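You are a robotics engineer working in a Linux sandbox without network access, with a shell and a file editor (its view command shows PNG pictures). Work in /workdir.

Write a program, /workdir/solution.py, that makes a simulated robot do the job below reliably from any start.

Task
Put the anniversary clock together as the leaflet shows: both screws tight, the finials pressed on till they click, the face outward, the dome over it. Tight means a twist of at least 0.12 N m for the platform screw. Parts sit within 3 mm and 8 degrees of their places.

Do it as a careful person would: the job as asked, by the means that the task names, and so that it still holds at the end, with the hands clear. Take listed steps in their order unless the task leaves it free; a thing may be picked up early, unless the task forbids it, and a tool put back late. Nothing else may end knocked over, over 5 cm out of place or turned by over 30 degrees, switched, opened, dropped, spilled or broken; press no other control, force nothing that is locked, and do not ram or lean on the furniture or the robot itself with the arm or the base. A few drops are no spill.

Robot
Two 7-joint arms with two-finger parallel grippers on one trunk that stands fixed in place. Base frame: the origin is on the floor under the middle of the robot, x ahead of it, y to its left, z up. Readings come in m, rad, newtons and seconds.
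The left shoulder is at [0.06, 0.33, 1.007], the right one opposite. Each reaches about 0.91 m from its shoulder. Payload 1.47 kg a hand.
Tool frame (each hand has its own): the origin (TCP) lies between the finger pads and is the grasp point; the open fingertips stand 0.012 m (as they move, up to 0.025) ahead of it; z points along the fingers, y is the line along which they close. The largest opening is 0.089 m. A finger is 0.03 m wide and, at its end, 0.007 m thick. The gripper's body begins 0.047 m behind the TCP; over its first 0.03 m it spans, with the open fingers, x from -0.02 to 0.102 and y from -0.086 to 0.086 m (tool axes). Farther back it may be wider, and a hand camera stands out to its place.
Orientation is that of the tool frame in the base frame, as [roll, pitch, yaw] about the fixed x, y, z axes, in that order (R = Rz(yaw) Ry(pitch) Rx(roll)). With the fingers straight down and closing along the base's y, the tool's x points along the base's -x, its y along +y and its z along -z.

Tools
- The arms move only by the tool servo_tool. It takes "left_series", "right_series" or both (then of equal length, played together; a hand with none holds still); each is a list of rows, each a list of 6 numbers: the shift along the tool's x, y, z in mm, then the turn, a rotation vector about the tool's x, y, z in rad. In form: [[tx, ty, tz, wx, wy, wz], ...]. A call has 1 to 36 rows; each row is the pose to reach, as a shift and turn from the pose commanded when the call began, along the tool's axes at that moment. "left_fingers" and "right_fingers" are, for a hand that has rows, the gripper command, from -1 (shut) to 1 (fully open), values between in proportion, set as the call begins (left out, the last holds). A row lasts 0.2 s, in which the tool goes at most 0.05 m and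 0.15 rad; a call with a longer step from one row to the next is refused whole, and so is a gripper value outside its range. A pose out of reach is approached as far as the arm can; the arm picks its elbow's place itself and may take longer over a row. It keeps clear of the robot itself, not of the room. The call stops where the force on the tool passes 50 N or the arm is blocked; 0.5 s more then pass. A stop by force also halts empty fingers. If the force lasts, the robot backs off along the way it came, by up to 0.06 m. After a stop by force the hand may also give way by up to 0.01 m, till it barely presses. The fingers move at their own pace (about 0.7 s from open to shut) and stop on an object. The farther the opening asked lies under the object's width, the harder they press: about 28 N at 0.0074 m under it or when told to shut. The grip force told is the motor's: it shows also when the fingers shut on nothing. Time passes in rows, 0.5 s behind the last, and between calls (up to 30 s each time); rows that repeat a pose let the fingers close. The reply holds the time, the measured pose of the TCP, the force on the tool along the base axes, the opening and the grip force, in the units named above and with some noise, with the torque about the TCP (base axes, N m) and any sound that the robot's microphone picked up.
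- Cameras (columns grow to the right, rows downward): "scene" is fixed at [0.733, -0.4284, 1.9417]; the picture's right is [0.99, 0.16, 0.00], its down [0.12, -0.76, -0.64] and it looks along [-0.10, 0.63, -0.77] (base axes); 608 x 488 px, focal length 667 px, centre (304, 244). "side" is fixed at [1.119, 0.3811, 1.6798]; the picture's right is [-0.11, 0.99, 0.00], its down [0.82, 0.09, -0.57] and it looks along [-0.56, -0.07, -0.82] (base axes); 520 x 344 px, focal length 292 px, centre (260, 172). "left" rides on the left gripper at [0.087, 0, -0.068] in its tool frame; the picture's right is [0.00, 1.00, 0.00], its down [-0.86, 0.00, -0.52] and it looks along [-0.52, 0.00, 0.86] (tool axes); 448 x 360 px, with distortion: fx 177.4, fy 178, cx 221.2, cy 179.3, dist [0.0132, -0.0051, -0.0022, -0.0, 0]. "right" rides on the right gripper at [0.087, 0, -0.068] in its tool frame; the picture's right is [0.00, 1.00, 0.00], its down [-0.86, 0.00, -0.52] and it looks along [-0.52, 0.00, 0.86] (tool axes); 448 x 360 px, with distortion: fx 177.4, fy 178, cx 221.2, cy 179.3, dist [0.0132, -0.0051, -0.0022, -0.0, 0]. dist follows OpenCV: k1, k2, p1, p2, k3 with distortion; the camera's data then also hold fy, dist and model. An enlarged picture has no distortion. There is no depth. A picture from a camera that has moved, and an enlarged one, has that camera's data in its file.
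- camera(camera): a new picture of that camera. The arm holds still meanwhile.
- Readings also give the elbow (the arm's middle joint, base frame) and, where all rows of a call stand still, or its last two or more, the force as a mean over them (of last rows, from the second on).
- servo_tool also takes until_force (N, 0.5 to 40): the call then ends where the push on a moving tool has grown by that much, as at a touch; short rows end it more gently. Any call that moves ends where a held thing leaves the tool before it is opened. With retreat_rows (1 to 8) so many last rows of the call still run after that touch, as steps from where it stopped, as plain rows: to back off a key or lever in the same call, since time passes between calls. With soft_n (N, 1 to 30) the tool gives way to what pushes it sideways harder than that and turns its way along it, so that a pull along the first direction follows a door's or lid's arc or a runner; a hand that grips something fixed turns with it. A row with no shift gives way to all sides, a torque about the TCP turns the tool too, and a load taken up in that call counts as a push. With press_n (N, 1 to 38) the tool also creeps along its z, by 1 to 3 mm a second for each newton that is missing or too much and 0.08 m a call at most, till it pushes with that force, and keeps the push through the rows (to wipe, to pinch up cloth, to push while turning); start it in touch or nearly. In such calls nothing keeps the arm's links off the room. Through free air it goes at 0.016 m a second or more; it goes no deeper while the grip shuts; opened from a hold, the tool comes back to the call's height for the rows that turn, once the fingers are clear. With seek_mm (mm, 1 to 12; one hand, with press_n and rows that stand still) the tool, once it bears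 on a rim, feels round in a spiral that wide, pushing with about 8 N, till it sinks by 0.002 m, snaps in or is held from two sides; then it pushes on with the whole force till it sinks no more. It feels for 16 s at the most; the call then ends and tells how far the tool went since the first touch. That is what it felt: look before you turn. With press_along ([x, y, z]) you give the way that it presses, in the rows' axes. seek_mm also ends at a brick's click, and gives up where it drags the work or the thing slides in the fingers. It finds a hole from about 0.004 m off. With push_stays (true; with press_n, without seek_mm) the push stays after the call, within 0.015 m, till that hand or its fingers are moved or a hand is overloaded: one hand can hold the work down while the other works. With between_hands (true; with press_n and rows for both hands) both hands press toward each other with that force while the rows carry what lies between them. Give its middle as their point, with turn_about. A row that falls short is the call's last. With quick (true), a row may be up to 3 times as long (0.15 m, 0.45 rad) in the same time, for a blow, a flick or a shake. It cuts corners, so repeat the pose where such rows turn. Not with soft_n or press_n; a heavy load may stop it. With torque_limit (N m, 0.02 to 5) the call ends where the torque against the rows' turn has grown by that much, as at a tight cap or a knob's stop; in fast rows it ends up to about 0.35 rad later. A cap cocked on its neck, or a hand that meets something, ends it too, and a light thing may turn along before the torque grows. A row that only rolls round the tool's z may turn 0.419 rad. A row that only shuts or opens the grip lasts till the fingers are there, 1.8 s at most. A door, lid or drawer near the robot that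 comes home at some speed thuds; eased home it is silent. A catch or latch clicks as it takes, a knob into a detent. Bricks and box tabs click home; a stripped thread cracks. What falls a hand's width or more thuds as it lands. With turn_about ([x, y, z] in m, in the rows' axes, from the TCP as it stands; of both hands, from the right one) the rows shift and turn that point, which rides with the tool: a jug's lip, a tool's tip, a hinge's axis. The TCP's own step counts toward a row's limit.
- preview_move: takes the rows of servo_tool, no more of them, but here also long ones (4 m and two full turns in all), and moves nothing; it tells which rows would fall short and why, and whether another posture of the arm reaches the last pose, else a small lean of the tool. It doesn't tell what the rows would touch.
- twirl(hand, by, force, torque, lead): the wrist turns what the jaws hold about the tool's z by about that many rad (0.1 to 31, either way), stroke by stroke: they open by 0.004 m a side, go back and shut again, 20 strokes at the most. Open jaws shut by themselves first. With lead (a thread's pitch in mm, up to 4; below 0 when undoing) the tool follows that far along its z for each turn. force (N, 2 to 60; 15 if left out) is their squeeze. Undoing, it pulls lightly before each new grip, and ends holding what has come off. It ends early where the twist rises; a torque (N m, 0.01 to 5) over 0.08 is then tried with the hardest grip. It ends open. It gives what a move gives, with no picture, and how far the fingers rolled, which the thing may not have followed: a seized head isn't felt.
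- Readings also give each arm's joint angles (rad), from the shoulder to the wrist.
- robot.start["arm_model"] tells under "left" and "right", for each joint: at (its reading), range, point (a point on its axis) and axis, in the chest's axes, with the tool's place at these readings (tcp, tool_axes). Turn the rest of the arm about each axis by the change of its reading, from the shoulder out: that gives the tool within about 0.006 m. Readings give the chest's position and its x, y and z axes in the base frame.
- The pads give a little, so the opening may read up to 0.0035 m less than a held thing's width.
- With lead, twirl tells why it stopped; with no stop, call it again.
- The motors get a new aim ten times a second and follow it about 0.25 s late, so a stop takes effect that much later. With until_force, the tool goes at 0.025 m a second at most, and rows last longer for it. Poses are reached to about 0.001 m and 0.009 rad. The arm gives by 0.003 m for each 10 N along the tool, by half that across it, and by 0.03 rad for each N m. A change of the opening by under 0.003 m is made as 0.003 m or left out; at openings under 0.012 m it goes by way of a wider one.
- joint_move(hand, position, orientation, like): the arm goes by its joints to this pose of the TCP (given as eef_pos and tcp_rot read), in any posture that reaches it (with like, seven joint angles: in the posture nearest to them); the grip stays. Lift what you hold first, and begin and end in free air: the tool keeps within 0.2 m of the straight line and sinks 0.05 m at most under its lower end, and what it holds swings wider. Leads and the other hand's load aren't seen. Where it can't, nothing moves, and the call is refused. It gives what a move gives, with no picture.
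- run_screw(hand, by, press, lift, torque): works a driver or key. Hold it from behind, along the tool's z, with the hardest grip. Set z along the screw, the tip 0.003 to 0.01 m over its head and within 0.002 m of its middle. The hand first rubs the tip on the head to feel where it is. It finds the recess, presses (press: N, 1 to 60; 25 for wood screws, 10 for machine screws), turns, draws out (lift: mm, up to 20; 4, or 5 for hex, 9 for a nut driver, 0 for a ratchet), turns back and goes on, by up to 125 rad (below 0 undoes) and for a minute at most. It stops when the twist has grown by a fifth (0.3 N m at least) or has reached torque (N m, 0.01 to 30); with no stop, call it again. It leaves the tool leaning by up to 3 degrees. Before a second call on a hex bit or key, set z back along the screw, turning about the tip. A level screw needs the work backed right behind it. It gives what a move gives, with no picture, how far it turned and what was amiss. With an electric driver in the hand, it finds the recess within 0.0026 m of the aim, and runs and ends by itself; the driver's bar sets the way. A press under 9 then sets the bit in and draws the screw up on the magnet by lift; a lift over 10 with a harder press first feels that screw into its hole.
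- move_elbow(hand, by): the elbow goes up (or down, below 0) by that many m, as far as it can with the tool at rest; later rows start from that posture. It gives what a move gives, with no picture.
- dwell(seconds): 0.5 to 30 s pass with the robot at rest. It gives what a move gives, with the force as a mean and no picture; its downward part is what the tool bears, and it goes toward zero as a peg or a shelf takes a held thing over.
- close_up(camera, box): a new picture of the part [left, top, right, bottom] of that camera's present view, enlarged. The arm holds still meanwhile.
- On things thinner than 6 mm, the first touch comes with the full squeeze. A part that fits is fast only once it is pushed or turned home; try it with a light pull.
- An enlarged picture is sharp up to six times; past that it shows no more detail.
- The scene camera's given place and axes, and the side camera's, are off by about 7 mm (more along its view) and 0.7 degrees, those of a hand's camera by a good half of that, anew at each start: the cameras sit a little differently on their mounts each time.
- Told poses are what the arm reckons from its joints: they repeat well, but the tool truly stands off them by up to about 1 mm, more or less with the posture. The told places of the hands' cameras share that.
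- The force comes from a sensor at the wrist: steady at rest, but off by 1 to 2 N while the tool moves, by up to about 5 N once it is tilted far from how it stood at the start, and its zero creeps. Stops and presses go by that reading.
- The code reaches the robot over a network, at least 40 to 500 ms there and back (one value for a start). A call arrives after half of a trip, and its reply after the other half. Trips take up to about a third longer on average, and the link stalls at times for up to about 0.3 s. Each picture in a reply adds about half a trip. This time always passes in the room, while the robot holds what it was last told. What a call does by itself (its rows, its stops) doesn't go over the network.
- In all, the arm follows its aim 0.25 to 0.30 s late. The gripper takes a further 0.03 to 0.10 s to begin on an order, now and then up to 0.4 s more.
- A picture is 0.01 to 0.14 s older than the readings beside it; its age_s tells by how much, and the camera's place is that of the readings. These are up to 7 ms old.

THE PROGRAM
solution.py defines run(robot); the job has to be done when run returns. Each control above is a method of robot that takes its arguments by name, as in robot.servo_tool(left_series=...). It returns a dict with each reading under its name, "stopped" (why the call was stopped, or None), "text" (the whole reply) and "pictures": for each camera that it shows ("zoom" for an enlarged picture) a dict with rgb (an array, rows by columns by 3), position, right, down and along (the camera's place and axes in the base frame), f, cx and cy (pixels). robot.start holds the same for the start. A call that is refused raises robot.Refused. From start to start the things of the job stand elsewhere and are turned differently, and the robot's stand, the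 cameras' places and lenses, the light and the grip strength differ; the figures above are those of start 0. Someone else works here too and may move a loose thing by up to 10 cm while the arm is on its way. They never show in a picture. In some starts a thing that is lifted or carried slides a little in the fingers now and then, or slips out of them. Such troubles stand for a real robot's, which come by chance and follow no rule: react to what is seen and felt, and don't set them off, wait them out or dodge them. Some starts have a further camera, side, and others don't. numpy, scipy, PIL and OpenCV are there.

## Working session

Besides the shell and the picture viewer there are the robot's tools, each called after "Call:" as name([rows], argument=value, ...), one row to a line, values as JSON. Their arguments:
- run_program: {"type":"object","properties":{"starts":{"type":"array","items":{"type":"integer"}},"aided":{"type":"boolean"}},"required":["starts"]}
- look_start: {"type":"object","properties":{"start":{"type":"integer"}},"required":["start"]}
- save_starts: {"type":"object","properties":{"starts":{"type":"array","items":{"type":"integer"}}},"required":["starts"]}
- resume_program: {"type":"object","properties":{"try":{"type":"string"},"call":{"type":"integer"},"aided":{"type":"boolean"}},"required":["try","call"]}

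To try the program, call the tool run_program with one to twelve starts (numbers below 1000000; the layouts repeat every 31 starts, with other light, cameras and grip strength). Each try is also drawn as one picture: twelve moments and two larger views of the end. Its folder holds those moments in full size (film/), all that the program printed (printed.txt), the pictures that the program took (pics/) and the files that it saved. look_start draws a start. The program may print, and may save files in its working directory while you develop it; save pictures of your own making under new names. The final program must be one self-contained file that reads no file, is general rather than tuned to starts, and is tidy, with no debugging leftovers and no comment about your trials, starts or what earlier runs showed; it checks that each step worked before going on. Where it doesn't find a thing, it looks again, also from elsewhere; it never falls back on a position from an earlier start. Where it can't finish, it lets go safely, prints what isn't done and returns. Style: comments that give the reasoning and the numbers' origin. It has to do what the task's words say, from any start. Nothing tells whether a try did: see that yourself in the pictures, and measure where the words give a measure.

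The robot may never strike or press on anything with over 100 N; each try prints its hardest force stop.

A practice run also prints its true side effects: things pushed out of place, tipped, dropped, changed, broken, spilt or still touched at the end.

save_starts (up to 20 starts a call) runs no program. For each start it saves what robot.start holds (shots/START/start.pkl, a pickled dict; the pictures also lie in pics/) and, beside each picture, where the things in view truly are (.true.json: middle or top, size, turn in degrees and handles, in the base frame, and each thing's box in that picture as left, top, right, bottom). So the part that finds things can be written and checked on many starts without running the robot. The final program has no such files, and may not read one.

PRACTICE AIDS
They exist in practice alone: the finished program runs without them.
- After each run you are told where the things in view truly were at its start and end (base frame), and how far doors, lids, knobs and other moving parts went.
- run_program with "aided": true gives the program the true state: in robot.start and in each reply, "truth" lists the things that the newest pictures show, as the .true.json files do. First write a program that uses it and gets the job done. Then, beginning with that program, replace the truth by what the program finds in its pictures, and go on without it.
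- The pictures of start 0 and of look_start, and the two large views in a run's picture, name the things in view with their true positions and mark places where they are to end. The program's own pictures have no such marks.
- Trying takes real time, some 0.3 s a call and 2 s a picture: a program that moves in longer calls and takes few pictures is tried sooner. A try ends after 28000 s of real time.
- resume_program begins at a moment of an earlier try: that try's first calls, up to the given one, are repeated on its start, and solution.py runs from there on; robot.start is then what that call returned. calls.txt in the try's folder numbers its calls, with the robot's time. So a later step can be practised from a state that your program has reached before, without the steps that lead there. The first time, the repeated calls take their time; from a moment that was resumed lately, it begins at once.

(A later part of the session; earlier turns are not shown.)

```bash
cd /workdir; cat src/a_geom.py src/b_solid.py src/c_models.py
```

```text
import collections
import contextlib
import functools
import itertools

import cv2
import numpy as np
from scipy import ndimage
from scipy.spatial import ConvexHull, cKDTree
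from scipy.spatial.transform import Rotation

MM = 1e-3
UP = np.array([0.0, 0.0, 1.0])
HANDS = ("left", "right")


# ---------------------------------------------------------------- poses (4 x 4 matrices)

def unit(v):
    v = np.asarray(v, float)
    return v / max(np.linalg.norm(v), 1e-12)


def norm(v):
    return float(np.linalg.norm(v))


def shift(x=0.0, y=0.0, z=0.0):
    T = np.eye(4)
    T[:3, 3] = x, y, z
    return T


def turn(x=0.0, y=0.0, z=0.0):
    """The pose turned by this rotation vector."""
    T = np.eye(4)
    T[:3, :3] = cv2.Rodrigues(np.array([x, y, z], float))[0]
    return T


def raised(T, height):
    return shift(z=height) @ T


def inv(T):
    out = np.eye(4)
    out[:3, :3] = T[:3, :3].T
    out[:3, 3] = -T[:3, :3].T @ T[:3, 3]
    return out


def apply(T, points):
    return np.asarray(points, float) @ T[:3, :3].T + T[:3, 3]


def to_row(T):
    """Shift and rotation vector of a pose."""
    return np.r_[T[:3, 3], Rotation.from_matrix(T[:3, :3]).as_rotvec()]


def from_row(row):
    return shift(*row[:3]) @ turn(*row[3:])


def frame(origin, z, x):
    """The pose with this z axis and its x axis as near to x as can be."""
    z = unit(z)
    x = np.asarray(x, float) - z * (z @ x)
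    x = unit(x if norm(x) > 1e-6 else np.cross(z, [0.3, 0.9, 0.1]))
    T = np.eye(4)
    T[:3] = np.c_[x, np.cross(z, x), z, origin]
    return T


def angle(a, b):
    return float(np.arctan2(norm(np.cross(a, b)), np.dot(a, b)))


def swing(a, b, share=1.0):
    """That share of the shortest turn from direction a to direction b."""
    axis = np.cross(a, b)
    if norm(axis) < 1e-9:
        axis = np.cross(a, [0.3, 0.9, 0.1])
    return turn(*(unit(axis) * angle(a, b) * share))


def level(azimuth):
    return np.array([np.cos(azimuth), np.sin(azimuth), 0.0])


def azimuth(v):
    return float(np.arctan2(v[1], v[0]))


def upright(T):
    """T with its tilt taken out."""
    return frame(T[:3, 3], UP, swing(T[:3, 2], UP)[:3, :3] @ T[:3, 0])


# ---------------------------------------------------------------- solids made of convex pieces

BRASS, STEEL, HOLE, BLACK, BLUE, WOOD, HEAD, DIAL, OTHER, NOTHING = range(10)


class Piece:
    """A convex solid of one stuff, from points in mm."""

    def __init__(self, points, stuff):
        hull = ConvexHull(np.asarray(points, float) * MM)
        self.points = hull.points[hull.vertices]
        keep = np.unique(hull.equations.round(5), axis=0, return_index=True)[1]
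        self.planes = hull.equations[keep]
        self.middle = (self.points.min(0) + self.points.max(0)) / 2
        self.radius = np.linalg.norm(self.points - self.middle, axis=1).max()
        self.stuff = stuff

    def entry(self, origin, rays):
        """How far along each ray it enters the piece (inf where it misses)."""
        out = np.full(len(rays), np.inf)
        to = self.middle - origin
        near = np.flatnonzero(to @ to - (rays @ to) ** 2 < self.radius ** 2)
        if len(near):
            slope = rays[near] @ self.planes[:, :3].T
            t = -(self.planes[:, :3] @ origin + self.planes[:, 3]) / np.where(slope == 0, 1e-12, slope)
            enter = np.where(slope < 0, t, -np.inf).max(1)
            leave = np.where(slope >= 0, t, np.inf).min(1)
            out[near] = np.where((enter < leave) & (enter > 0), enter, np.inf)
        return out

    def distance(self, points):
        """Distance of points from the piece, negative inside (a little short off its corners)."""
        return (points @ self.planes[:, :3].T + self.planes[:, 3]).max(1)


def turned(profile, stuff=BRASS, at=(0, 0), sides=24):
    """A convex turned piece from (radius, height) pairs."""
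    a = np.arange(sides) * 2 * np.pi / sides
    return Piece([(at[0] + r * np.cos(t), at[1] + r * np.sin(t), z) for r, z in profile for t in a], stuff)


def block(x, y, z, stuff=BRASS, yaw=0.0):
    """A box; a single number for an extent means from minus to plus that."""
    spans = [(-s, s) if np.isscalar(s) else s for s in (x, y, z)]
    return Piece(apply(turn(z=yaw), list(itertools.product(*spans))), stuff)


def pin(at, foot, top, radius=1.8):
    return turned([(radius, foot), (radius, top - 0.7), (radius - 0.7, top)], STEEL, at, 16)


def mouth(at, z, radius):
    """The dark opening of a hole: a film on the face at height z."""
    return turned([(radius, z - 0.04), (radius, z + 0.04)], HOLE, at, 16)


def thinned(points, spacing):
    """One point for each cube of that size."""
    return points[np.unique(np.floor(points / spacing).astype(np.int64) @ [1, 10 ** 5, 10 ** 10], return_index=True)[1]]


def skin(piece, spacing):
    """Points all over a piece's surface."""
    out = [piece.points]
    for a, b, c in piece.points[ConvexHull(piece.points).simplices]:
        n = int(max(norm(a - b), norm(b - c), norm(c - a)) / spacing * 1.4) + 1
        i, j = np.triu_indices(n + 1)
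        out.append(a + np.outer(i, b - a) / n + np.outer(n - j, c - a) / n)
    return thinned(np.vstack(out), spacing)


class Solid:
    """Pieces that show in a picture, and clear ones that are only in the way."""

    def __init__(self, pieces, clear=(), spacing=2 * MM):
        self.pieces, self.clear, self.spacing = list(pieces), list(clear), spacing
        self.points = np.vstack([p.points for p in self.pieces + self.clear])
        self.low, self.high = self.points.min(0), self.points.max(0)
        self.middle = (self.low + self.high) / 2
        self.radius = np.linalg.norm(self.points - self.middle, axis=1).max()

    def cloud(self):
        bulk = [p for p in self.pieces + self.clear if p.stuff != HOLE]
        return thinned(np.vstack([skin(p, self.spacing) for p in bulk]), self.spacing)


# ---------------------------------------------------------------- the kit, measured in the hand cameras' pictures
# Millimetres. A part's origin is the middle of its underside, and its z is up in the finished clock.

SIDES = (-1, 1)
ROD, ROD_TOP, PLINTH, LEDGE = 42.0, 95.4, 25.5, 16.3
ARM_PIN, ARM_TOP = 15.9, 9.7
PILLAR_HEIGHT, PLATFORM_THICK, CASE_TOP, SHANK = 65.8, 4.2, 36.0, 4.4
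BOARD_THICK = 8 * MM

BASE = Solid([
    turned([(70.8, 0), (70.8, 6), (66.8, 10)], sides=96), turned([(66.8, 8), (66.8, LEDGE)], sides=64),
    turned([(58.7, LEDGE), (58.7, 23), (56.2, PLINTH)], sides=64), block(15, 15, (PLINTH, 32.5)),
    *[turned([(4, PLINTH), (4, ROD_TOP)], STEEL, (s * ROD, 0)) for s in SIDES],
    *[mouth((s * ROD, 0), ROD_TOP, 2.65) for s in SIDES]], spacing=3 * MM)

ROD_END = Solid([turned([(4, SHANK - 0.2), (4, SHANK - 0.1)], STEEL), mouth((0, 0), SHANK - 0.1, 2.65)])

PENDULUM = Solid([
    block(4.9, 4.9, (0, 7.3)), *[block(27.2, 2.75, (7.3, ARM_TOP), yaw=s * np.pi / 4) for s in SIDES],
    turned([(2.95, ARM_TOP), (2.95, 34)]), turned([(2.95, 34), (6.45, 37), (6.45, 52.8), (1.5, 58)]),
    turned([(1.5, 58), (1.5, 62.5)]),
    *[pin((x * ARM_PIN, y * ARM_PIN), ARM_TOP, 23, 1.9) for x in SIDES for y in SIDES]])

WEIGHT = Solid([turned([(5, 0), (7.6, 2.8), (8, 5.5), (8, 10.3), (7.6, 13), (5, 15.8)]),
                mouth((0, 0), 0.9, 2.6), mouth((0, 0), 14.9, 2.6)])

PILLAR = Solid([
    turned([(6.9, 6), (6.9, PILLAR_HEIGHT - 6)]), turned([(7.9, 0), (7.9, 4), (6.4, 6.5)]),
    turned([(7.9, PILLAR_HEIGHT), (7.9, PILLAR_HEIGHT - 4), (6.4, PILLAR_HEIGHT - 6.5)]),
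    mouth((0, 0), 0, 4.6), mouth((0, 0), PILLAR_HEIGHT, 4.6)])

PLATFORM = Solid([
    block(52, 14, (0, PLATFORM_THICK)), *[pin((s * 12, 0), PLATFORM_THICK, 12.5) for s in SIDES],
    *[turned([(4.6, -0.04), (4.6, PLATFORM_THICK + 0.04)], HEAD, (s * ROD, 0), 16) for s in SIDES]])

SCREW = Solid([
    turned([(1.9, 0), (2.35, 0.6), (2.35, SHANK)], HEAD), turned([(6.15, SHANK), (6.15, 5.1)], STEEL),
    turned([(4.5, 5.1), (4.5, 7.2), (3.75, 8.4)], HEAD), mouth((0, 0), 8.4, 2.85)], spacing=1.5 * MM)

# The channel for the face runs along the movement's -y side, between two stops and behind two lips.
MOVEMENT = Solid([
    block(24, 11, (0, CASE_TOP)), block(28.4, (-18, -11), (0, 3)),
    *[block((s * 21, s * 28.4), (-18, -15), (0, 21.3)) for s in SIDES],
    *[block((s * 25.6, s * 28.4), (-15, -11), (0, 21.3)) for s in SIDES],
    *[pin((s * 17, 2), CASE_TOP, 42.5) for s in SIDES]])

FINIAL = Solid([turned([(5.85, 0), (5.85, 16.1), (2.5, 19.1)]), turned([(2.5, 19.1), (4.1, 22.5), (0.7, 31)])])

# The dial is on the face's -y side.
FACE = Solid([
    Piece([(s * x, y, z) for s in SIDES for y in (-1.5, 1.5)
           for x, z in [(23.3, 0), (24.8, 1.5), (24.8, 48.9), (13, 55.4), (0.1, 57.4)]], BRASS),
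    Piece([(22 * np.cos(a), y, 27 + 22 * np.sin(a)) for a in np.arange(32) * np.pi / 16 for y in (-1.6, -1.4)], DIAL)])

DOME = Solid(
    [turned([(9.5, 193.6), (11, 192), (11, 180), (7, 175.3)]), turned([(7, 175.3), (14.5, 171.5), (14.5, 170)]),
     *[Piece([(r * np.cos(t), r * np.sin(t), z) for t in (a, a + np.pi / 16) for r in (62.5, 63.7) for z in (0, 5.4)],
             BRASS) for a in np.arange(32) * np.pi / 16]],
    [turned([(63.5, 0), (63.5, 130), (57, 147), (42, 161), (22, 169), (8, 171)], OTHER)], 4 * MM)


def handle(profile, stuff):
    """A piece of the screwdriver's handle, whose section is a rounded oblong."""
    a = np.arange(32) * np.pi / 16
    ring = np.c_[np.cos(a), np.sin(a)]
    ring *= [0.92, 1] / (np.abs(ring) ** 2.8).sum(1, keepdims=True) ** (1 / 2.8)
    return Piece([(r * x, r * y, z) for r, z in profile for x, y in ring], stuff)


# Its origin is its point. The shaft mirrors its surroundings and has no edges to trust; the yellow counts as brass.
BLADE = Solid([turned([(0.1, 0), (2.4, 3.9), (2.85, 7), (2.85, 16)], BLACK)])
SCREWDRIVER = Solid([
    *BLADE.pieces, turned([(3, 16), (3, 44)], OTHER), handle([(12, 44), (14.4, 48.5), (13.2, 55)], BRASS),
    handle([(13.2, 55), (15.9, 64), (17.3, 86.5)], BLACK), handle([(17.3, 86.5), (13.1, 92), (5, 95)], BRASS)])


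def board(fixtures):
    """A blue board, with its origin in the middle of its top; x runs to the right as the robot sees it."""
    solid = Solid([block(135, 130, (-8, -0.1), OTHER), block(135, 130, (-0.1, 0), BLUE), *fixtures])
    # Its flat top counts as ground; only the rim and the fixtures are obstacles.
    top = skin(solid.pieces[1], 2 * MM)
    solid.cloud = np.vstack([top[(np.abs(top[:, :2]) > [0.133, 0.128]).any(1)], Solid(fixtures).cloud])
    return solid


LEFT_BOARD = board([
    *[turned([(1.8, 0), (1.8, 8)], WOOD, (x, -90), 8) for x in (-90, -40, 10, 60)],
    *[block((x - 4, x + 4), (55, 95), (0, 9.5), WOOD) for x in (-75, -15)],
    block((68.5, 101.5), 16.5, (0, 7), WOOD), block((55, 95), (80, 90), (0, 9), WOOD)])

RIGHT_BOARD = board([
    *[turned([(1.8, 0), (1.8, 6)], WOOD, (100, y), 8) for y in (40, 95)],
    *[turned([(8, 0), (8, 12.4)], WOOD, (x, -100)) for x in (60, 105)],
    *[block((-104, -14), (y - 2.5, y + 2.5), (0, 7), WOOD) for y in (-70, -110)]])

# An A3 sheet that leans back on its easel; the origin is the middle of its lower edge.
LEAFLET = Solid(
    [Piece([(x, y, z) for x in (-210, 210) for y, z in ((0, 0), (1, 0), (149, 257), (150, 257))], DIAL),
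     Piece([(x, y, z) for x in (-210, 210) for y, z in ((8, 0), (190, 0), (152, 250))], OTHER)], spacing=8 * MM)


# ---------------------------------------------------------------- the hand

CAMERA_MOUNT = frame([0.0865, 0, -0.0676], [-0.517, 0, 0.856], [0, 1, 0])
FULL_OPENING = 0.089
FINGER_HALF, FINGER_CORNER = 15.7, 3.5


def fingertip(opening):
    """How far the tips stand ahead of the TCP: 12 mm when open, and they swing on links of 55 mm."""
    return 0.012 + np.sqrt(0.055 ** 2 - (opening / 2 - 0.009) ** 2) - 0.042


def finger_plate(half, y, z, corner):
    arc = np.linspace(0, np.pi / 2, 4)
    rim = [(half - corner + corner * np.cos(a), z[1] - corner + corner * np.sin(a)) for a in arc] + [(half, z[0])]
    return Piece([(s * x, side, height) for s in SIDES for x, height in rim for side in y], BLACK)


@functools.lru_cache(maxsize=64)
def _fingers(tenths):
    h, tip = tenths / 20, fingertip(tenths * 1e-4) / MM
    return Solid([piece for s in SIDES for piece in (
        finger_plate(14.7, (s * h, s * (h + 2.1)), (tip - 38, tip - 1.4), 3),
        finger_plate(FINGER_HALF, (s * (h + 2.1), s * (h + 7)), (tip - 38, tip), 4),
        finger_plate(7.8, (s * (h + 7), s * (h + 13.9)), (tip - 50, tip - 8.7), 5),
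        block(14, (s * (h + 1), s * (h + 22)), (tip - 62, tip - 32), OTHER))] + [block(32, 54, (-100, -47), OTHER)])


def fingers(opening):
    """The fingers as they show in a picture (pad, plate, boss and joint), and the body behind them."""
    return _fingers(round(opening * 1e4))


def hand_boxes(opening, gap=None):
    """Low and high corners of boxes round the hand's +y half; the fingers come first.

    With gap, the fingers' boxes cover all openings from that one up.
    """
    h, tip = opening / 2 / MM, fingertip(opening if gap is None else gap) / MM
    inner = h if gap is None else gap / 2 / MM
    return np.array([
        [(-FINGER_HALF, inner, tip - 41), (FINGER_HALF, h + 7, tip)],
        [(-8, inner, tip - 41), (8, h + 14, tip - 8.7)],
        [(-15, inner, tip - 70), (15, h + 20, tip - 39)],
        [(-14, h + 20, tip - 75), (14, h + 36, tip - 50)],
        [(-9, h + 36, -100), (9, h + 53, tip - 60)],
        [(-28, -54, -100), (34, 54, -47)],          # body
        [(-42, -54, -290), (42, 54, -100)],         # body and wrist
        [(-59, -19, -125), (-28, 19, -80)],         # connector
        [(66, -26, -78), (105, 26, -55)],           # camera
        [(66, -26, -102), (118, 26, -72)],
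        [(34, -14, -130), (90, 14, -85)]]) * MM     # its bracket


def box_gaps(points, T, boxes, rounded=0):
    """The least distance of the points from each box and its mirror image in y; the boxes' frame has the pose T.

    The first so many boxes have a finger's round corners.
    """
    own = np.float32(T[:3, :3].T) @ np.float32(points.T) - np.float32(T[:3, 3] @ T[:3, :3])[:, None]
    own[1] = np.abs(own[1])
    low, high = np.float32(boxes.transpose(1, 2, 0)[..., None])
    own = own[:, ((own > low.min(1) - 0.025) & (own < high.max(1) + 0.025)).all(0)]
    over = np.maximum(low - own[:, None], own[:, None] - high)
    if rounded:
        r = FINGER_CORNER * MM
        x, z = over[0, :rounded] + r, over[2, :rounded] + r
        over[0, :rounded] = np.hypot(np.maximum(x, 0), np.maximum(z, 0)) + np.minimum(np.maximum(x, z), 0) - r
        over[2, :rounded] = -1
    return (np.sqrt((np.maximum(over, 0) ** 2).sum(0)) + np.minimum(over.max(0), 0)).min(1, initial=0.025)


def hand_corners(boxes):
    """The points of the hand that could touch a flat top first."""
    (_, inner, _), (half, outer, tip) = boxes[0]
    r = FINGER_CORNER * MM
    tips = [(s * (half - r + r * np.cos(a)), y, tip - r + r * np.sin(a))
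            for s in SIDES for y in (inner, outer) for a in np.linspace(0, np.pi / 2, 5)]
    points = np.vstack([tips] + [list(itertools.product(*box.T)) for box in boxes[1:]])
    return np.vstack([points, points * [1, -1, 1]])
```

```bash
cd /workdir; cat src/d_vision.py src/e_arm.py
```

```text
# ---------------------------------------------------------------- pictures and fitting solids to them

class View:
    """An undistorted picture. told is the camera's pose as the robot gives it; eye.offset corrects it."""

    def __init__(self, picture, eye, hidden_by=()):
        self.eye, self.hidden_by = eye, list(hidden_by)
        self.f, self.centre = picture["f"], np.array([picture["cx"], picture["cy"]])
        self.told = frame(picture["position"], picture["along"], np.asarray(picture["right"], float))
        self.tool, self.rgb = self.told @ inv(CAMERA_MOUNT), picture["rgb"]
        self.size = np.array(self.rgb.shape[1::-1])
        self.smooth = cv2.GaussianBlur(self.rgb.astype(np.float32), (0, 0), 0.8)
        r, g, b = cv2.split(self.smooth)
        # Ratios, so that shade leaves the two hues alone; the constants keep near-black quiet.
        self.tones = cv2.merge([(g - b) / (g + b + 16), np.log(g + 16) / 4, (r - g) / (r + g + 16)])

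    @property
    def pose(self):
        return self.told @ self.eye.offset

    def pixels(self, points):
        """Pixels of points that are given in the camera's frame."""
        return self.centre + self.f * points[..., :2] / np.maximum(points[..., 2:], 1e-3)

    def project(self, points):
        return self.pixels(apply(inv(self.pose), points))

    def rays(self, pixels):
        d = np.c_[(np.atleast_2d(pixels) - self.centre) / self.f, np.ones(len(np.atleast_2d(pixels)))]
        return d / np.linalg.norm(d, axis=1, keepdims=True) @ self.pose[:3, :3].T

    def on_plane(self, pixels, z):
        rays, origin = self.rays(pixels), self.pose[:3, 3]
        return origin + rays * ((z - origin[2]) / np.minimum(rays[:, 2:], -1e-6))

    def inside(self, pixels, margin=0):
        return ((pixels >= margin) & (pixels <= self.size - 1 - margin)).all(-1)


class Eye:
    """How a camera truly sits on its mount, and how red the bare table looks to it."""

    def __init__(self):
        self.offset, self.table_red = np.eye(4), 0.0


def first_hits(view, pixels, placed):
    """For each pixel the nearest of the (solid, pose) pairs' pieces: its running number, stuff and distance."""
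    rays, origin = view.rays(pixels), view.pose[:3, 3]
    depth, stuff = [np.full(len(rays), 1e3)], [NOTHING]
    for solid, T in placed:
        local_origin, local_rays = apply(inv(T), origin), rays @ T[:3, :3]
        # A countersunk mouth lies a little inside its piece, and still shows.
        depth += [p.entry(local_origin, local_rays) - 2 * MM * (p.stuff == HOLE) for p in solid.pieces]
        stuff += [p.stuff for p in solid.pieces]
    nearest = np.argmin(depth, axis=0)
    return nearest - 1, np.array(stuff)[nearest], np.min(depth, axis=0)


def outline(view, solid, T, others, spacing):
    """Visible points on the borders of a solid's pieces: place, outward normal, stuff within and without."""
    to_camera = inv(view.pose) @ T
    places, normals, owners = [], [], []
    for k, piece in enumerate(solid.pieces):
        uv = view.pixels(apply(to_camera, piece.points))
        ring = cv2.convexHull(uv.astype(np.float32), returnPoints=False)[:, 0]
        after = np.roll(ring, -1)
        sides = uv[after] - uv[ring]
        lengths = np.maximum(np.hypot(*sides.T), 1e-9)
        ends = np.cumsum(lengths)
        s = np.linspace(0, ends[-1], int(np.clip(ends[-1] / spacing, 8, 400)), endpoint=False) + 0.5
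        i = np.minimum(np.searchsorted(ends, s), len(ring) - 1)
        share = (1 - (ends[i] - s) / lengths[i])[:, None]
        places.append(piece.points[ring[i]] * (1 - share) + piece.points[after[i]] * share)
        normals.append(sides[i, ::-1] * [1, -1] / lengths[i, None])
        owners.append(np.full(len(s), k))
    places, normals, owners = np.vstack(places), np.vstack(normals), np.concatenate(owners)
    uv = view.pixels(apply(to_camera, places))
    keep = view.inside(uv, 3)
    places, normals, owners, uv = places[keep], normals[keep], owners[keep], uv[keep]
    n = len(uv)
    piece, stuff, depth = first_hits(view, np.vstack([uv - normals, uv + 2 * normals]),
                                     [(solid, T), *others, *view.hidden_by])
    foreign_in_front = (piece[n:] >= len(solid.pieces)) & (depth[n:] < depth[:n] + 2 * MM)
    shows = (stuff[:n] != stuff[n:]) | (depth[n:] > depth[:n] + 6 * MM) & (piece[n:] >= len(solid.pieces))
    keep = (piece[:n] == owners) & shows & (stuff[:n] != OTHER) & ~foreign_in_front
    return places[keep], normals[keep], stuff[:n][keep], stuff[n:][keep]


def edge_strength(change, within, without):
    """How well each outward change of (yellow, light, red) suits a border between these stuffs."""
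    yellow, light, red = change[..., 0], change[..., 1], change[..., 2]
    any_change = np.sqrt(yellow ** 2 + light ** 2 + red ** 2)
    within, without = within[:, None], without[:, None]
    return np.select(
        [within == without, within == HOLE, without == HOLE, within == BRASS, within == BLACK, within == BLUE,
         without == BRASS, (within == WOOD) & (without == BLUE)],
        [any_change / 2, light, -light, -yellow, light, yellow, yellow, -yellow], any_change)


def changes_across(image, uv, normals, steps):
    """How the image changes along each normal at these steps (pixels), as a mean of three lanes."""
    steps = np.r_[steps[0] - 1, steps, steps[-1] + 1]
    profile = 0
    for aside in (-1.2, 0, 1.2):
        at = (uv + aside * normals[:, ::-1] * [1, -1])[:, None] + steps[:, None] * normals[:, None]
        profile = profile + cv2.remap(image, at.astype(np.float32), None, cv2.INTER_LINEAR,
                                      borderMode=cv2.BORDER_REPLICATE) / 3
    return profile[:, 2:] - profile[:, :-2]


def best_peak(strength, steps, merit):
    """Place (to a fraction of a step) and height of each row's peak of highest merit."""
    a, b, c = strength[:, :-2], strength[:, 1:-1], strength[:, 2:]
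    merit = np.where((b >= a) & (b > c), merit[:, 1:-1], 0)
    i, k = np.arange(len(strength)), merit.argmax(1)
    a, b, c = a[i, k], b[i, k], c[i, k]
    fine = np.clip(0.5 * (a - c) / np.minimum(a - 2 * b + c, -1e-9), -0.5, 0.5)
    return steps[1:-1][k] + fine, np.where(merit[i, k] > 0, b, 0)


def find_edges(view, uv, normals, within, without, reach):
    """Offset (pixels, along the normal) and strength of the likeliest edge within reach of each point."""
    steps = np.arange(-reach - 1, reach + 2.0)
    strength = edge_strength(changes_across(view.tones, uv, normals, steps), within, without)
    # Strong edges count alike (0.08 is a clear one), so that of two the nearer is taken.
    offset, strength = best_peak(strength, steps, np.tanh(strength / 0.08) * np.exp(-0.8 * (steps / reach) ** 2))
    # Ratios draw a blurred edge toward its dark side, so its exact place is taken from the plain
    # colours: for brass from the blue, of which brass has little in light and shade alike.
    steps = np.arange(-3.0, 4.0)
    change = changes_across(view.smooth, uv + offset[:, None] * normals, normals, steps)
    plain = np.where(((within == BRASS) & (without != BRASS))[:, None], change[..., 2], np.linalg.norm(change, axis=2))
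    fine, height = best_peak(plain, steps, plain)
    return offset + np.where(height > 4, fine, 0), strength


def edge_equations(view, T, border, reach):
    """Residuals, weights and their derivatives by the solid's pose and by the camera's offset."""
    places, normals, within, without = border
    to_camera = inv(view.pose) @ T
    P = apply(to_camera, places)
    uv = view.pixels(P)
    offset, strength = find_edges(view, uv, normals, within, without, reach)
    slope = np.c_[normals, -((uv - view.centre) * normals).sum(1) / view.f] * view.f / P[:, 2:]
    local = slope @ to_camera[:3, :3]
    weight = np.clip((strength - 0.012) / 0.04, 0, 1)
    return offset, weight, np.c_[local, np.cross(places, local)], -np.c_[slope, np.cross(P, slope)]


def pixels_per_metre(view, point):
    return view.f / max(apply(inv(view.pose), point)[2], 0.02)


def belief(doubt, axes=np.eye(4)):
    """Inverse covariance of a solid's pose, from doubts (m, rad) in axes that are given in the solid's frame."""
    R, p = axes[:3, :3].T, axes[:3, 3]
    A = np.block([[R, R @ np.cross(np.eye(3), p).T], [np.zeros((3, 3)), R]]) / np.asarray(doubt)[:, None]
    return A.T @ A


FREE = belief([0.005, 0.005, 0.005, 0.3, 0.3, 0.3])
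FLAT = belief([0.005, 0.005, 0.005, 1e-3, 1e-3, 0.3])


def weighed_edges(view, T, solid, border, reach, progress):
    """Edge equations of one view, looking less far for edges as the fit goes on.

    All points of a view err together by about 0.06 mm or 0.2 pixels, however many there are.
    """
    scale = pixels_per_metre(view, apply(T, solid.middle))
    far = max(reach * scale, 3)
    span = int(min(far * (3 / far) ** progress, 40))
    offset, weight, by_pose, by_eye = edge_equations(view, T, border, span)
    found = (np.abs(offset) < max(1.5, 0.25 * MM * scale)) & (weight > 0.15)
    weight = weight / (1 + (offset / (0.3 * span)) ** 2) * 2 / (max(len(weight), 40) * max(0.2, 6e-5 * scale) ** 2)
    return offset, weight, by_pose, by_eye, found


def fit(solid, T, views, prior=FREE, others=(), reach=3 * MM, rounds=4, spacing=5):
    """Move a solid from T till its outline lies on the edges in the views.

    Returns the pose, and the share of the outline that has an edge under it.
    """
    guess, share = T, 0.0
    for k in range(rounds):
        borders = [(v, outline(v, solid, T, others, spacing)) for v in views]
        borders = [(v, b) for v, b in borders if len(b[0]) > 3]
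        if not borders:
            return T, 0.0
        for _ in range(3):
            H, g, hits = prior.copy(), -prior @ to_row(inv(guess) @ T), []
            for view, border in borders:
                offset, weight, J, _, found = weighed_edges(view, T, solid, border, reach, k / max(rounds - 1, 1))
                H += J.T @ (J * weight[:, None])
                g += J.T @ (weight * offset)
                hits.append(found)
            T = T @ from_row(np.linalg.solve(H, g))
            share = float(np.concatenate(hits).mean())
    return T, share


class Sighting:
    """A solid, its pose as far as it is known, and views that show it."""

    def __init__(self, solid, pose, prior, views):
        self.solid, self.pose, self.guess, self.prior, self.views = solid, pose, pose, prior, views


def calibrate(sightings, reach, rounds=6):
    """Fit the cameras' offsets on their mounts together with the poses of things that they saw."""
    eyes = list({view.eye: None for sighting in sightings for view in sighting.views})
    slot = {unknown: np.arange(6 * k, 6 * k + 6) for k, unknown in enumerate(eyes + sightings)}
    mount = belief([0.004, 0.004, 0.006, 0.007, 0.007, 0.007])
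    for k in range(rounds):
        H, g = np.zeros((6 * len(slot),) * 2), np.zeros(6 * len(slot))
        for unknown, prior, error in ([(eye, mount, eye.offset) for eye in eyes]
                                      + [(s, s.prior, inv(s.guess) @ s.pose) for s in sightings]):
            H[np.ix_(slot[unknown], slot[unknown])], g[slot[unknown]] = prior, -prior @ to_row(error)
        for s in sightings:
            for view in s.views:
                border = outline(view, s.solid, s.pose, (), 6)
                if len(border[0]) > 3:
                    offset, weight, by_pose, by_eye, _ = weighed_edges(view, s.pose, s.solid, border, reach,
                                                                       k / (rounds - 1))
                    J, both = np.c_[by_pose, by_eye], np.r_[slot[s], slot[view.eye]]
                    H[np.ix_(both, both)] += J.T @ (J * weight[:, None])
                    g[both] += J.T @ (weight * offset)
        step = np.linalg.solve(H, g)
        for s in sightings:
            s.pose = s.pose @ from_row(step[slot[s]])
        for eye in eyes:
            eye.offset = eye.offset @ from_row(step[slot[eye]])


# ---------------------------------------------------------------- the arms

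UPPER_ARM, FOREARM = 0.298, 0.351
ARM_SPAN = 0.636    # shoulder to wrist with the elbow nearly straight (0.649 at the very most)
WRIST_LIMIT = 2.85  # the last joint stops a little short of half a turn to each side
STICK = 0.3 * MM    # scatter of the tool round its commanded place, as the joints stick


class Trouble(Exception):
    """A step did not work; the caller looks again and tries anew."""


def cross(a, b):
    return np.stack([a[..., 1] * b[..., 2] - a[..., 2] * b[..., 1], a[..., 2] * b[..., 0] - a[..., 0] * b[..., 2],
                     a[..., 0] * b[..., 1] - a[..., 1] * b[..., 0]], -1)


def lengths(v):
    return np.sqrt((v * v).sum(-1))


class Arm:
    def __init__(self, link, name):
        self.link, self.name, self.eye = link, name, Eye()
        self.shoulder = np.array(link.reply["chest position"]) + [0.06, 0.33 if name == "left" else -0.33, 0]
        self.held = None    # (thing, its pose in the tool frame)
        self.plan = None    # by which it was taken
        self.rear = 0.035   # how far the elbow may go behind the shoulder
        self.aim, self.doubt = self.pose, STICK ** 2

    def reading(self, key):
        return np.array(self.link.reply[f"{self.name}_{key}"], float)

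    @property
    def pose(self):
        T = shift(*self.reading("eef_pos"))
        T[:3, :3] = Rotation.from_euler("xyz", self.reading("tcp_rot")).as_matrix()
        return T

    @property
    def opening(self):
        return float(np.clip(self.reading("gripper_width"), 0, FULL_OPENING))

    # The wrist's last two axes cross 247 mm behind the TCP, and the forearm ends 76 mm aside from there.
    def wrist(self, T):
        z = T[..., :3, 2]
        hub = T[..., :3, 3] - 0.247 * z
        aside = hub - self.shoulder
        aside = aside - z * (aside * z).sum(-1, keepdims=True)
        return hub - 0.076 * aside / np.maximum(lengths(aside), 1e-6)[..., None]

    def neutral_x(self, position, z):
        """Where the tool's x points with the last joint at zero: away from the shoulder, swung along with z."""
        out = (position - 0.247 * z - self.shoulder) * [1, 1, 0]
        out = out / lengths(out)[..., None]
        return out - (z - UP) * ((out * z).sum(-1) / np.maximum(1 - z[..., 2], 1e-6))[..., None]

    def twist(self, T):
        z, x = T[..., :3, 2], T[..., :3, 0]
        u = self.neutral_x(T[..., :3, 3], z)
        return np.arctan2((cross(u, x) * z).sum(-1), (u * x).sum(-1))

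    def strain(self, T, slack=0):
        """How awkward each pose is for this arm; infinite where it can't be taken.

        Plans keep off the limits; slack (up to 1) gives that margin back, for poses that came out a little off.
        """
        wrist, twist = self.wrist(T), np.abs(self.twist(T))
        span, out = lengths(wrist - self.shoulder), lengths((wrist - self.shoulder)[..., :2])
        inward = -(T[..., :2, 2] * (wrist - self.shoulder)[..., :2]).sum(-1) / out
        # The room behind the robot is out of sight and may be tight, so the elbow stays over the robot's own stand.
        bend = np.arccos(np.clip((UPPER_ARM ** 2 + span ** 2 - FOREARM ** 2) / (2 * UPPER_ARM * span), -1, 1))
        back = -UPPER_ARM * np.cos(np.arctan2((wrist - self.shoulder)[..., 2], out) + bend)
        possible = ((span < ARM_SPAN + 0.008 * slack) & (out > 0.19 - 0.02 * slack) & (twist < WRIST_LIMIT + 0.1 * slack)
                    & (inward < 0.8 + 0.1 * slack) & (T[..., 2, 2] < 0.1 + 0.1 * slack) & (back < self.rear + 0.03 * slack))
        return np.where(possible, np.maximum(span - 0.6, 0) * 12 + 0.08 * twist + np.maximum(twist - 2.3, 0)
                        + np.maximum(0.26 - out, 0) * 10 + np.maximum(inward, 0), np.inf)

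    def posed(self, position, z, twist):
        position, z = np.asarray(position, float), unit(z)
        return frame(position, z, self.neutral_x(position, z)) @ turn(z=twist)

    def between(self, A, B, step=0.04):
        """Poses from A to B, turning the way round that the last joint allows; none more than 0.14 rad apart."""
        a, b, way = self.twist(A), self.twist(B), norm(A[:3, 3] - B[:3, 3])
        n = int(np.ceil(max(way / step, (angle(A[:3, 2], B[:3, 2]) + abs(a - b) + 2.5 * way) / 0.135, 1)))
        while True:
            poses = [self.posed(A[:3, 3] + (B[:3, 3] - A[:3, 3]) * s,
                                swing(A[:3, 2], B[:3, 2], s)[:3, :3] @ A[:3, 2], a + (b - a) * s)
                     for s in np.arange(1, n + 1) / n]
            if all(np.trace(P[:3, :3].T @ Q[:3, :3]) > 1 + 2 * np.cos(0.14) for P, Q in zip([A] + poses, poses)):
                return poses
            n += 2

    def play(self, poses, opening=None, **options):
        """Go through the poses. Returns why the arm stopped short, or None.

        Rows count from the commanded pose, which isn't told. The tool scatters round it, so it is carried
        on from call to call and drawn toward each reading: the more, the longer the way that led there.
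        """
        poses = list(poses)
        if opening is not None:
            options[f"{self.name}_fingers"] = float(np.clip(2 * opening / FULL_OPENING - 1, -1, 1))
        while poses:
            here, doubt, rows = inv(self.aim), self.doubt, []
            while poses and len(rows) < 36:
                row = to_row(here @ poses[0])
                if rows and norm(row[3:]) > 2.6:
                    break
                rows.append([float(v) for v in row * [1000, 1000, 1000, 1, 1, 1]])
                last = poses.pop(0)
            why = self.use("servo_tool", **{f"{self.name}_series": rows}, **options)
            if why:
                return why
            off = to_row(inv(last) @ self.pose)
            if "press_n" not in options and norm(off[:3]) < 3 * MM:
                doubt += (0.003 * norm((here @ last)[:3, 3])) ** 2 + 1e-8
                trust = doubt / (doubt + STICK ** 2)
                self.aim, self.doubt = last @ from_row(off * np.repeat([trust, 0.35], 3)), (1 - trust) * doubt
        return None

    def use(self, tool, **arguments):
        why = self.link.call(tool, **arguments)
        self.aim, self.doubt = self.pose, STICK ** 2
        if self.held and "left the tool" in (why or ""):
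            thing, self.held = self.held[0], None
            raise Trouble(f"the {thing.kind.name} slipped out of the {self.name} hand")
        return why

    def go(self, *stations, opening=None, step=0.04, **options):
        poses = [self.aim]
        for T in stations:
            poses += self.between(poses[-1], T, step)
        return self.play(poses[1:] + poses[-1:], opening, **options)

    def grip(self, opening):
        self.play([self.aim], opening)


class Link:
    """The robot, and the newest readings that it gave."""

    def __init__(self, robot):
        self.robot, self.reply = robot, robot.start

    def call(self, tool, **arguments):
        """Run a tool that moves; returns why it ended early, or None."""
        try:
            self.reply = getattr(self.robot, tool)(**arguments)
        except self.robot.Refused as refusal:
            raise Trouble(f"{tool} was refused: {refusal}")
        return self.reply["stopped"] or next((key for key in self.reply if "out of reach" in key), None)
```

```bash
cd /workdir; cat src/f_world.py
```

```text
# ---------------------------------------------------------------- kinds of part, and how each can be held

def spins(n):
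    return np.array([turn(z=2 * np.pi * k / n) for k in range(n)])


class Grip:
    """The tool's pose in a part's frame when the pads, this far apart, hold it at this point."""

    def __init__(self, pose, point, width, cost):
        self.pose, self.point, self.width, self.cost = pose, point, width, cost
        self.axial = pose[2, 2] < -0.999


class Hold:
    """A place to pinch (mm): height on the part's axis, azimuths of the closing line, width between the pads.

    depths: how far the fingertips may pass that place, the best first; leans: the angles (degrees)
    that the fingers may make with the part's axis; offsets: how far the place may lie off the pads' middle.
    """

    axes = np.eye(4)

    def __init__(self, height, azimuths, width, depths, leans=range(0, 91, 15), cost=0.0, offsets=(0, 6, 10)):
        self.height, self.azimuths, self.width, self.depths = height, azimuths, width, depths
        self.leans, self.cost, self.offsets = leans, cost, offsets

    def grips(self, solid):
        point, width = np.array([0, 0, self.height * MM]), self.width * MM
        boxes = hand_boxes(width)
        for bearing, lean, offset, depth in itertools.product(
                self.azimuths, {s * a for a in self.leans for s in SIDES},
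                {s * x for x in self.offsets for s in SIDES}, self.depths):
            pose = (shift(*point) @ self.axes @ turn(z=np.radians(bearing - 90)) @ turn(y=np.pi + np.radians(lean))
                    @ shift(-offset * MM, 0, depth * MM - fingertip(width)))
            gaps = box_gaps(solid.cloud, pose, boxes, 1)
            if gaps[:3].min() > -0.4 * MM and gaps[3:].min() > 4 * MM:
                yield Grip(pose, point, width, self.cost + abs(lean) / 90 + (offset / 16) ** 2
                           + 0.25 * self.depths.index(depth))


class EndHold(Hold):
    """By both ends: the only hold on a round part that lies crosswise so far away that the hand must lean out to it."""

    axes = frame([0, 0, 0], [1, 0, 0], [0, 1, 0])

    def __init__(self, length):
        super().__init__(length / 2, (90, 270), length, (4.5, 3.2), (0,), 1.5, (0, 8, 11.5))


class Kind:
    """symmetry: the turns that leave the part looking the same.

    rests: the ways it can lie on a flat top, the handiest first: each as the tilt of its axis and
    the azimuth, in its own frame, of the side that is then uppermost (degrees).
    """

    def __init__(self, name, solid, symmetry, rests, holds):
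        self.name, self.solid, self.symmetry, self.holds = name, solid, symmetry, holds
        self.count = {"weight": 4, "pillar": 2, "screw": 2, "finial": 2}.get(name, 1)
        self.round, self.rests = len(symmetry) > 4, [self.resting(*rest) for rest in rests]

    def resting(self, tilt, side=0):
        """The pose in which it lies like that at height zero, with its middle over the origin."""
        T = turn(y=-np.radians(tilt)) @ turn(z=-np.radians(side))
        return shift(*-apply(T, self.solid.middle)[:2], -apply(T, self.solid.points)[:, 2].min()) @ T

    def nearest_rest(self, pose):
        """Number of the rest that a pose is most like."""
        ups = (pose @ self.symmetry)[:, 2, :3]
        return int(np.argmax([(ups @ rest[2, :3]).max() for rest in self.rests]))

    def grips(self):
        return [grip for hold in self.holds for grip in hold.grips(self.solid)]


def with_ends_swapped(turns, height):
    return np.concatenate([turns, turns @ shift(z=height * MM) @ turn(y=np.pi)])


ROUND = spins(24)
KINDS = {kind.name: kind for kind in [
    Kind("base", BASE, spins(2), [(0,)], []),
    Kind("pendulum", PENDULUM, spins(4), [(0,), (23,), (109,)], [
        Hold(45, (0, 22.5, 45, 67.5), 12.9, (7,), range(0, 76, 15), offsets=(0, 8))]),
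    Kind("weight", WEIGHT, with_ends_swapped(spins(48), 15.8), [(0,), (90,)], [
        Hold(7.9, (90,), 16, (5.5, 4), (0, 8, 15, 30, 45, 60, 75, 90), offsets=(0, 9, 11.5)), EndHold(15.8)]),
    Kind("pillar", PILLAR, with_ends_swapped(ROUND, PILLAR_HEIGHT), [(0,), (90,)], [
        Hold(PILLAR_HEIGHT - 2, (90,), 15.2, (16,), (0,), offsets=(0,)),
        Hold(38, (90,), 13.8, (5,), (60, 75, 90), 0.3, (0,)),
        Hold(38, (90,), 15.2, (5,), (15, 30, 45), 0.5, (0, 8)), EndHold(PILLAR_HEIGHT)]),
    Kind("platform", PLATFORM, spins(2), [(0,), (90, 90), (146, 90)], [
        Hold(2.1, (90,), 28, (6, 3, 1.3), (0, 10, 20, 30, 45), offsets=(0, 11)),
        Hold(8.8, (0,), 27.6, (4,), (0, 10, 20, 30, 45), 5.0, (0, 11))]),
    Kind("screw", SCREW, ROUND, [(0,), (46,), (180,)], [
        Hold(6.3, (90,), 9, (1.2,), (0,), offsets=(0, 5, 8.5)),
        Hold(4.8, (90,), 12.3, (3,), range(0, 91, 10), 1.5, (0, 11.5)),
        Hold(1.2, (90,), 4.7, (2.2,), (116, 120, 125, 135, 150, 180), 0.0, (0, 12.5))]),
    Kind("movement", MOVEMENT, spins(1), [(0,), (90, 270), (90, 0), (90, 180), (101, 90)], [
        Hold(26, (90, 270), 22, (10, 5), range(0, 91, 15), offsets=(0, 8)),
        Hold(30, (0, 180), 48, (6,), range(0, 91, 15), 0.6, (0, 8))]),
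    Kind("finial", FINIAL, ROUND, [(0,), (90,)], [
        Hold(10, (90,), 11.7, (6.5, 4), range(0, 151, 15), offsets=(0, 7, 11.5)), EndHold(31)]),
    Kind("face", FACE, spins(1), [(90, 270), (90, 90)], [
        Hold(42, (0, 180), 49.6, (7, 4), (0, 15, 30, 45), offsets=(0, 9)),
        Hold(40, (0, 180), 49.6, (1,), (45, 60, 75, 90), 1.0, (0, 11.5))]),
    Kind("screwdriver", SCREWDRIVER, ROUND, [(83,)], [
        Hold(76, (90,), 34.6, (6, 3.5, 1), (25, 35, 45, 55, 65, 75, 83), offsets=(0, 6))]),
    Kind("dome", DOME, ROUND, [(0,)], [Hold(186, (90,), 22, (8, 5), range(0, 61, 15))])]}


class Thing:
    def __init__(self, solid, pose, kind=None, share=1.0):
        self.solid, self.pose, self.kind = solid, pose, kind
        self.share = share  # of its outline that was borne out when it was found
        self.host = None    # what it is fitted on

    @property
    def middle(self):
        return apply(self.pose, self.solid.middle)

    @property
    def placed(self):
        return self.solid, self.pose


def part(name, pose, share=1.0):
    return Thing(KINDS[name].solid, pose, KINDS[name], share)


# ---------------------------------------------------------------- what stands where, and the room left for a hand

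class World:
    def __init__(self, table):
        self.table, self.boards, self.scenery, self.parts = table, [], [], []
        self.top = None     # outline of the table's top
        self.unseen = 0.0   # up to this height (base frame) there may be things not yet found

    @property
    def centre(self):
        """Midway between the boards, with x from the left one to the right one."""
        left, right = (b.pose[:3, 3] for b in self.boards)
        return frame((left + right) / 2, UP, right - left)

    @property
    def things(self):
        return self.boards + self.scenery + self.parts

    def ground(self, points):
        """Height of the table or board under each point."""
        points = np.asarray(points, float)
        z = np.full(points.shape[:-1], self.table)
        for b in self.boards:
            on = (np.abs(apply(inv(b.pose), points)[..., :2]) < b.solid.high[:2]).all(-1)
            z = np.where(on, self.table + BOARD_THICK, z)
        return z

    def shift_with_load(self, thing, pose):
        """Give a thing a new pose, and take along what is fitted on it."""
        for other in self.parts:
            if other.host is thing:
                self.shift_with_load(other, pose @ inv(thing.pose) @ other.pose)
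        thing.pose = pose

    def near(self, point, radius, but=()):
        """(solid, pose) of the things about a point, to be drawn with one that is being fitted."""
        return [t.placed for t in self.things if t not in but and norm(t.middle - point) < radius + t.solid.radius]


class Room:
    """The world's obstacles as points: all of them near the fingers, one in 10 mm for the rest of the hand."""

    def __init__(self, world, but=(), extra=()):
        self.world, self.to_centre = world, inv(world.centre)
        clouds = [apply(T, solid.cloud) for solid, T in [t.placed for t in world.things if t not in but] + list(extra)]
        self.fine = np.vstack(clouds + [np.zeros((1, 3))])
        self.coarse = np.asfortranarray(thinned(self.fine, 0.01), np.float32)
        self.tree, self.coarse_tree = (cKDTree(points, balanced_tree=False) for points in (self.fine, self.coarse))

    def pierced(self, tools, boxes):
        """A quick test of many poses at once: whether something lies right within the hand."""
        probes = boxes.mean(1)[:, None] + np.diff(boxes, axis=1) * np.outer([-0.5, 0, 0.5], [0, 0, 1])
        radii = np.repeat(np.diff(boxes, axis=1).min((1, 2)) / 2, 3)
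        probes[..., 2] = np.clip(probes[..., 2], boxes[:, :1, 2] + radii[::3, None], boxes[:, 1:, 2] - radii[::3, None])
        probes = np.vstack([*probes, *probes * [1, -1, 1]])
        points = tools[:, None, :3, 3] + np.einsum("kij,pj->kpi", tools[:, :3, :3], probes)
        return (self.coarse_tree.query(points, distance_upper_bound=radii.max())[0] < np.tile(radii, 2)).any(1)

    def gap(self, T, boxes, corners, exact=True):
        """Room between the hand and the things, and between the fingers and the ground.

        Only the fingers may come really close: the rest of the hand is known less well.
        """
        gaps = box_gaps(self.coarse, T, boxes) - 5 * MM
        if exact and gaps[:3].min() < 8 * MM:
            low, high = boxes[:3, 0].min(0), boxes[:3, 1].max(0)
            close = self.tree.query_ball_point(apply(T, [0, 0, (low[2] + high[2]) / 2]), np.hypot(high[1], 0.039) + 8 * MM)
            gaps[:3] = np.minimum(box_gaps(self.fine[close], T, boxes[:3], 1) - [0, 0, 1.5 * MM], 8 * MM)
        points = apply(T, corners)
        height = points[:, 2] - self.world.ground(points) - np.where(corners[:, 2] < -0.04, 6 * MM, 0)
        # The table fills a recess 1.3 m wide; the forearm joins the wrist sideways, and needs more room.
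        to_wall = 0.61 - np.abs(apply(self.to_centre, points)[:, 0]) - np.where(corners[:, 2] < -0.2, 0.07, 0)
        return min(gaps.min(), to_wall.min()), height.min()

    def load_gap(self, solid, T):
        """Room round the bounding box of a thing that is carried."""
        box, lowest = np.array([[solid.low, solid.high]]) - solid.middle, apply(T, solid.points)
        return min(box_gaps(self.coarse, T @ shift(*solid.middle), box)[0] - 3 * MM,
                   (lowest[:, 2] - self.world.ground(lowest)).min())

    def free(self, arm, T, opening):
        """Room for the hand, its load and the forearm on the way somewhere."""
        boxes, corners = hand_shape(round(opening, 3))
        gap = min(self.gap(T, boxes, corners, exact=False))
        if arm.held:
            gap = min(gap, self.load_gap(arm.held[0].solid, T @ arm.held[1]))
        wrist = arm.wrist(T)
        forearm = wrist + np.outer([0, 0.25, 0.5], arm.shoulder + 0.25 * UP - wrist)
        return min(gap, lengths(self.coarse[:, None] - forearm).min() - 0.06)


@functools.lru_cache(maxsize=256)
def hand_shape(opening, gap=None):
    boxes = hand_boxes(opening, gap)
    return boxes, hand_corners(boxes)


def route(arm, room, start, goal, opening):
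    """Stations of a short way between two poses that keeps 15 mm from everything, or as much as its ends do."""
    wanted = min(0.015, room.free(arm, start, opening) - 2 * MM, room.free(arm, goal, opening) - 2 * MM)

    def lifted(T, height, back):
        out = T.copy()
        out[:3, 3] += back * unit((arm.shoulder - T[:3, 3]) * [1, 1, 0])
        out[2, 3] = max(out[2, 3], height)
        return out

    tried = {}

    def passable(A, B):
        key = np.round([A, B], 5).tobytes()
        if key not in tried:
            poses = arm.between(A, B, 0.02)
            tried[key] = np.allclose(A, B) or (np.isfinite(arm.strain(np.array(poses), 1)).all()
                                               and all(room.free(arm, T, opening) > wanted for T in poses[::-1]))
        return tried[key]

    @functools.cache
    def leg(end, height, back):
        """Stations from an end up to that height: straight up while the arm reaches, then back toward the shoulder."""
        T = (start, goal)[end]
        top = lifted(T, height, back)
        for share in (1, 0.6, 0.3, 0) if back else (1,):
            knee = lifted(T, T[2, 3] + share * (height - T[2, 3]), 0)
            if passable(knee, top) and passable(T, knee):
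                return [knee, top]
        return None

    backs, low = (0, 0.04, 0.08, 0.14, 0.22), max(min(start[2, 3], goal[2, 3]), room.world.unseen + 0.03)
    exits = sorted((rise + 1.2 * back, low + rise, back)
                   for rise in (0, 0.03, 0.06, 0.1, 0.14, 0.18, 0.23, 0.29, 0.36) for back in backs)
    # Failing a straight crossing, the hand turns where there is always room: high over the table's near edge.
    ahead = unit((room.world.centre[:3, 3] - arm.shoulder) * [1, 1, 0])
    hubs = [[arm.posed(arm.shoulder + out * ahead + 0.08 * UP, -UP, arm.twist(T)) for T in (start, goal)]
            for out in (0.46, 0.39)]
    for via in [[]] + hubs:
        for _, height, back in exits:
            up, down = (next(filter(None, (leg(end, height, b) for b in backs if b >= back)), None) for end in (0, 1))
            if up and down and all(passable(*pair) for pair in itertools.pairwise([up[-1], *via, down[-1]])):
                stations = [start] + up + via + down[::-1] + [goal]
                return [B for A, B in itertools.pairwise(stations) if not np.allclose(A, B)] or [goal]
    raise Trouble("no free way for the hand")


# ---------------------------------------------------------------- choosing a grip

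OPEN_BY = 6 * MM    # round a part that is to be picked up
LET_GO_BY = 4 * MM  # from one that is set down


def backed(T, way):
    """The tool's pose that much higher, as nearly as it can go without moving along its closing line."""
    return shift(*(way * unit(UP - T[:3, 1] * T[2, 1]))) @ T


def tightness(gap, ample, least):
    return np.inf if gap < least else 2.0 * max(1 - gap / ample, 0) ** 2


class Stances:
    """The ways for one arm to have a part at one of some poses, with each grip; coming and going straight up."""

    def __init__(self, arm, room, grips, poses, rise, spare, costs=0.0):
        self.arm, self.room, self.grips, self.poses, self.rise, self.spare = arm, room, grips, poses, rise, spare
        self.tools = poses[None] @ np.array([g.pose for g in grips])[:, None]
        lean = np.arccos(np.clip(-self.tools[..., 2, 2], -1, 1))
        roll = np.arcsin(np.minimum(np.abs(self.tools[..., 2, 1]), 1))
        self.rough = (np.maximum(arm.strain(self.tools), arm.strain(shift(z=rise) @ self.tools))
                      + 0.3 * lean + 2 * roll + np.where(roll > 0.5, np.inf, 0) + costs)
        for g in range(len(grips)):
            lowest = (self.shape(g)[1] @ self.tools[g, :, 2, :3].T).min(0) + self.tools[g, :, 2, 3]
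            self.rough[g, lowest < room.world.table + 0.4 * MM] = np.inf
        self.bound, self.known = self.rough.min(1), {}

    def shape(self, g):
        return hand_shape(self.grips[g].width + self.spare, self.grips[g].width)

    def cost(self, g, k, limit=np.inf):
        shape = self.shape(g)
        gap, height = self.room.gap(self.tools[g, k], *shape)
        cost = self.rough[g, k] + tightness(gap, 5 * MM, 0.5 * MM) + tightness(height, 2 * MM, 0.4 * MM) / 2
        for up in np.arange(0.012, self.rise + 0.011, 0.012):
            if cost < limit:
                higher = self.room.gap(backed(self.tools[g, k], up), *shape)[0]
                if higher < gap:
                    cost, gap = cost + tightness(higher, 5 * MM, 0.5 * MM), higher
        return cost

    def best(self, g):
        """Cost and number of the best pose for this grip."""
        if g not in self.known:
            self.known[g] = self.search(g)
        return self.known[g]

    def search(self, g):
        best, order = (np.inf, None), np.argsort(self.rough[g])[:min(100, np.isfinite(self.rough[g]).sum())]
        for k in order[~self.room.pierced(self.tools[g, order], self.shape(g)[0])]:
            if self.rough[g, k] >= best[0]:
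                break
            best = min(best, (self.cost(g, k, best[0]), k), key=lambda pair: pair[0])
        return best


class Strokes(Stances):
    """Stances all round a screw, 15 degrees apart; a stroke needs so many steps of them in a row, clockwise."""

    STEPS = 7

    def search(self, g):
        costs = [self.cost(g, k) if np.isfinite(rough) else np.inf for k, rough in enumerate(self.rough[g])]
        worst = np.max([np.roll(costs, step) for step in range(self.STEPS + 1)], axis=0)
        return worst.min(), int(worst.argmin())


class Plan:
    def __init__(self, cost=np.inf, thing=None, arm=None, grip=None, poses=(None,), spare=OPEN_BY, seat=None):
        self.cost, self.thing, self.arm, self.grip, self.spare = cost, thing, arm, grip, spare
        self.poses, self.taken, self.put = poses, poses[0], poses[-1]    # the part's pose at each end
        self.seat = seat    # None if it is only set down


def best_plan(thing, *ends, seat=None):
    """The cheapest grip that suits these ends of a carry."""
    plan, grips = Plan(), ends[0].grips
    bounds = np.array([g.cost for g in grips]) + sum(end.bound for end in ends)
    for g in np.argsort(bounds):
        cost, poses = bounds[g], []
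        for end in ends:
            if cost < plan.cost:
                more, k = end.best(g)
                cost += more - end.bound[g]
                poses.append(None if k is None else end.poses[k])
        if cost < plan.cost:
            plan = Plan(cost, thing, ends[0].arm, grips[g], poses, ends[0].spare, seat)
    return plan


def cheapest(plans):
    return min(plans, key=lambda plan: plan.cost, default=Plan())
```

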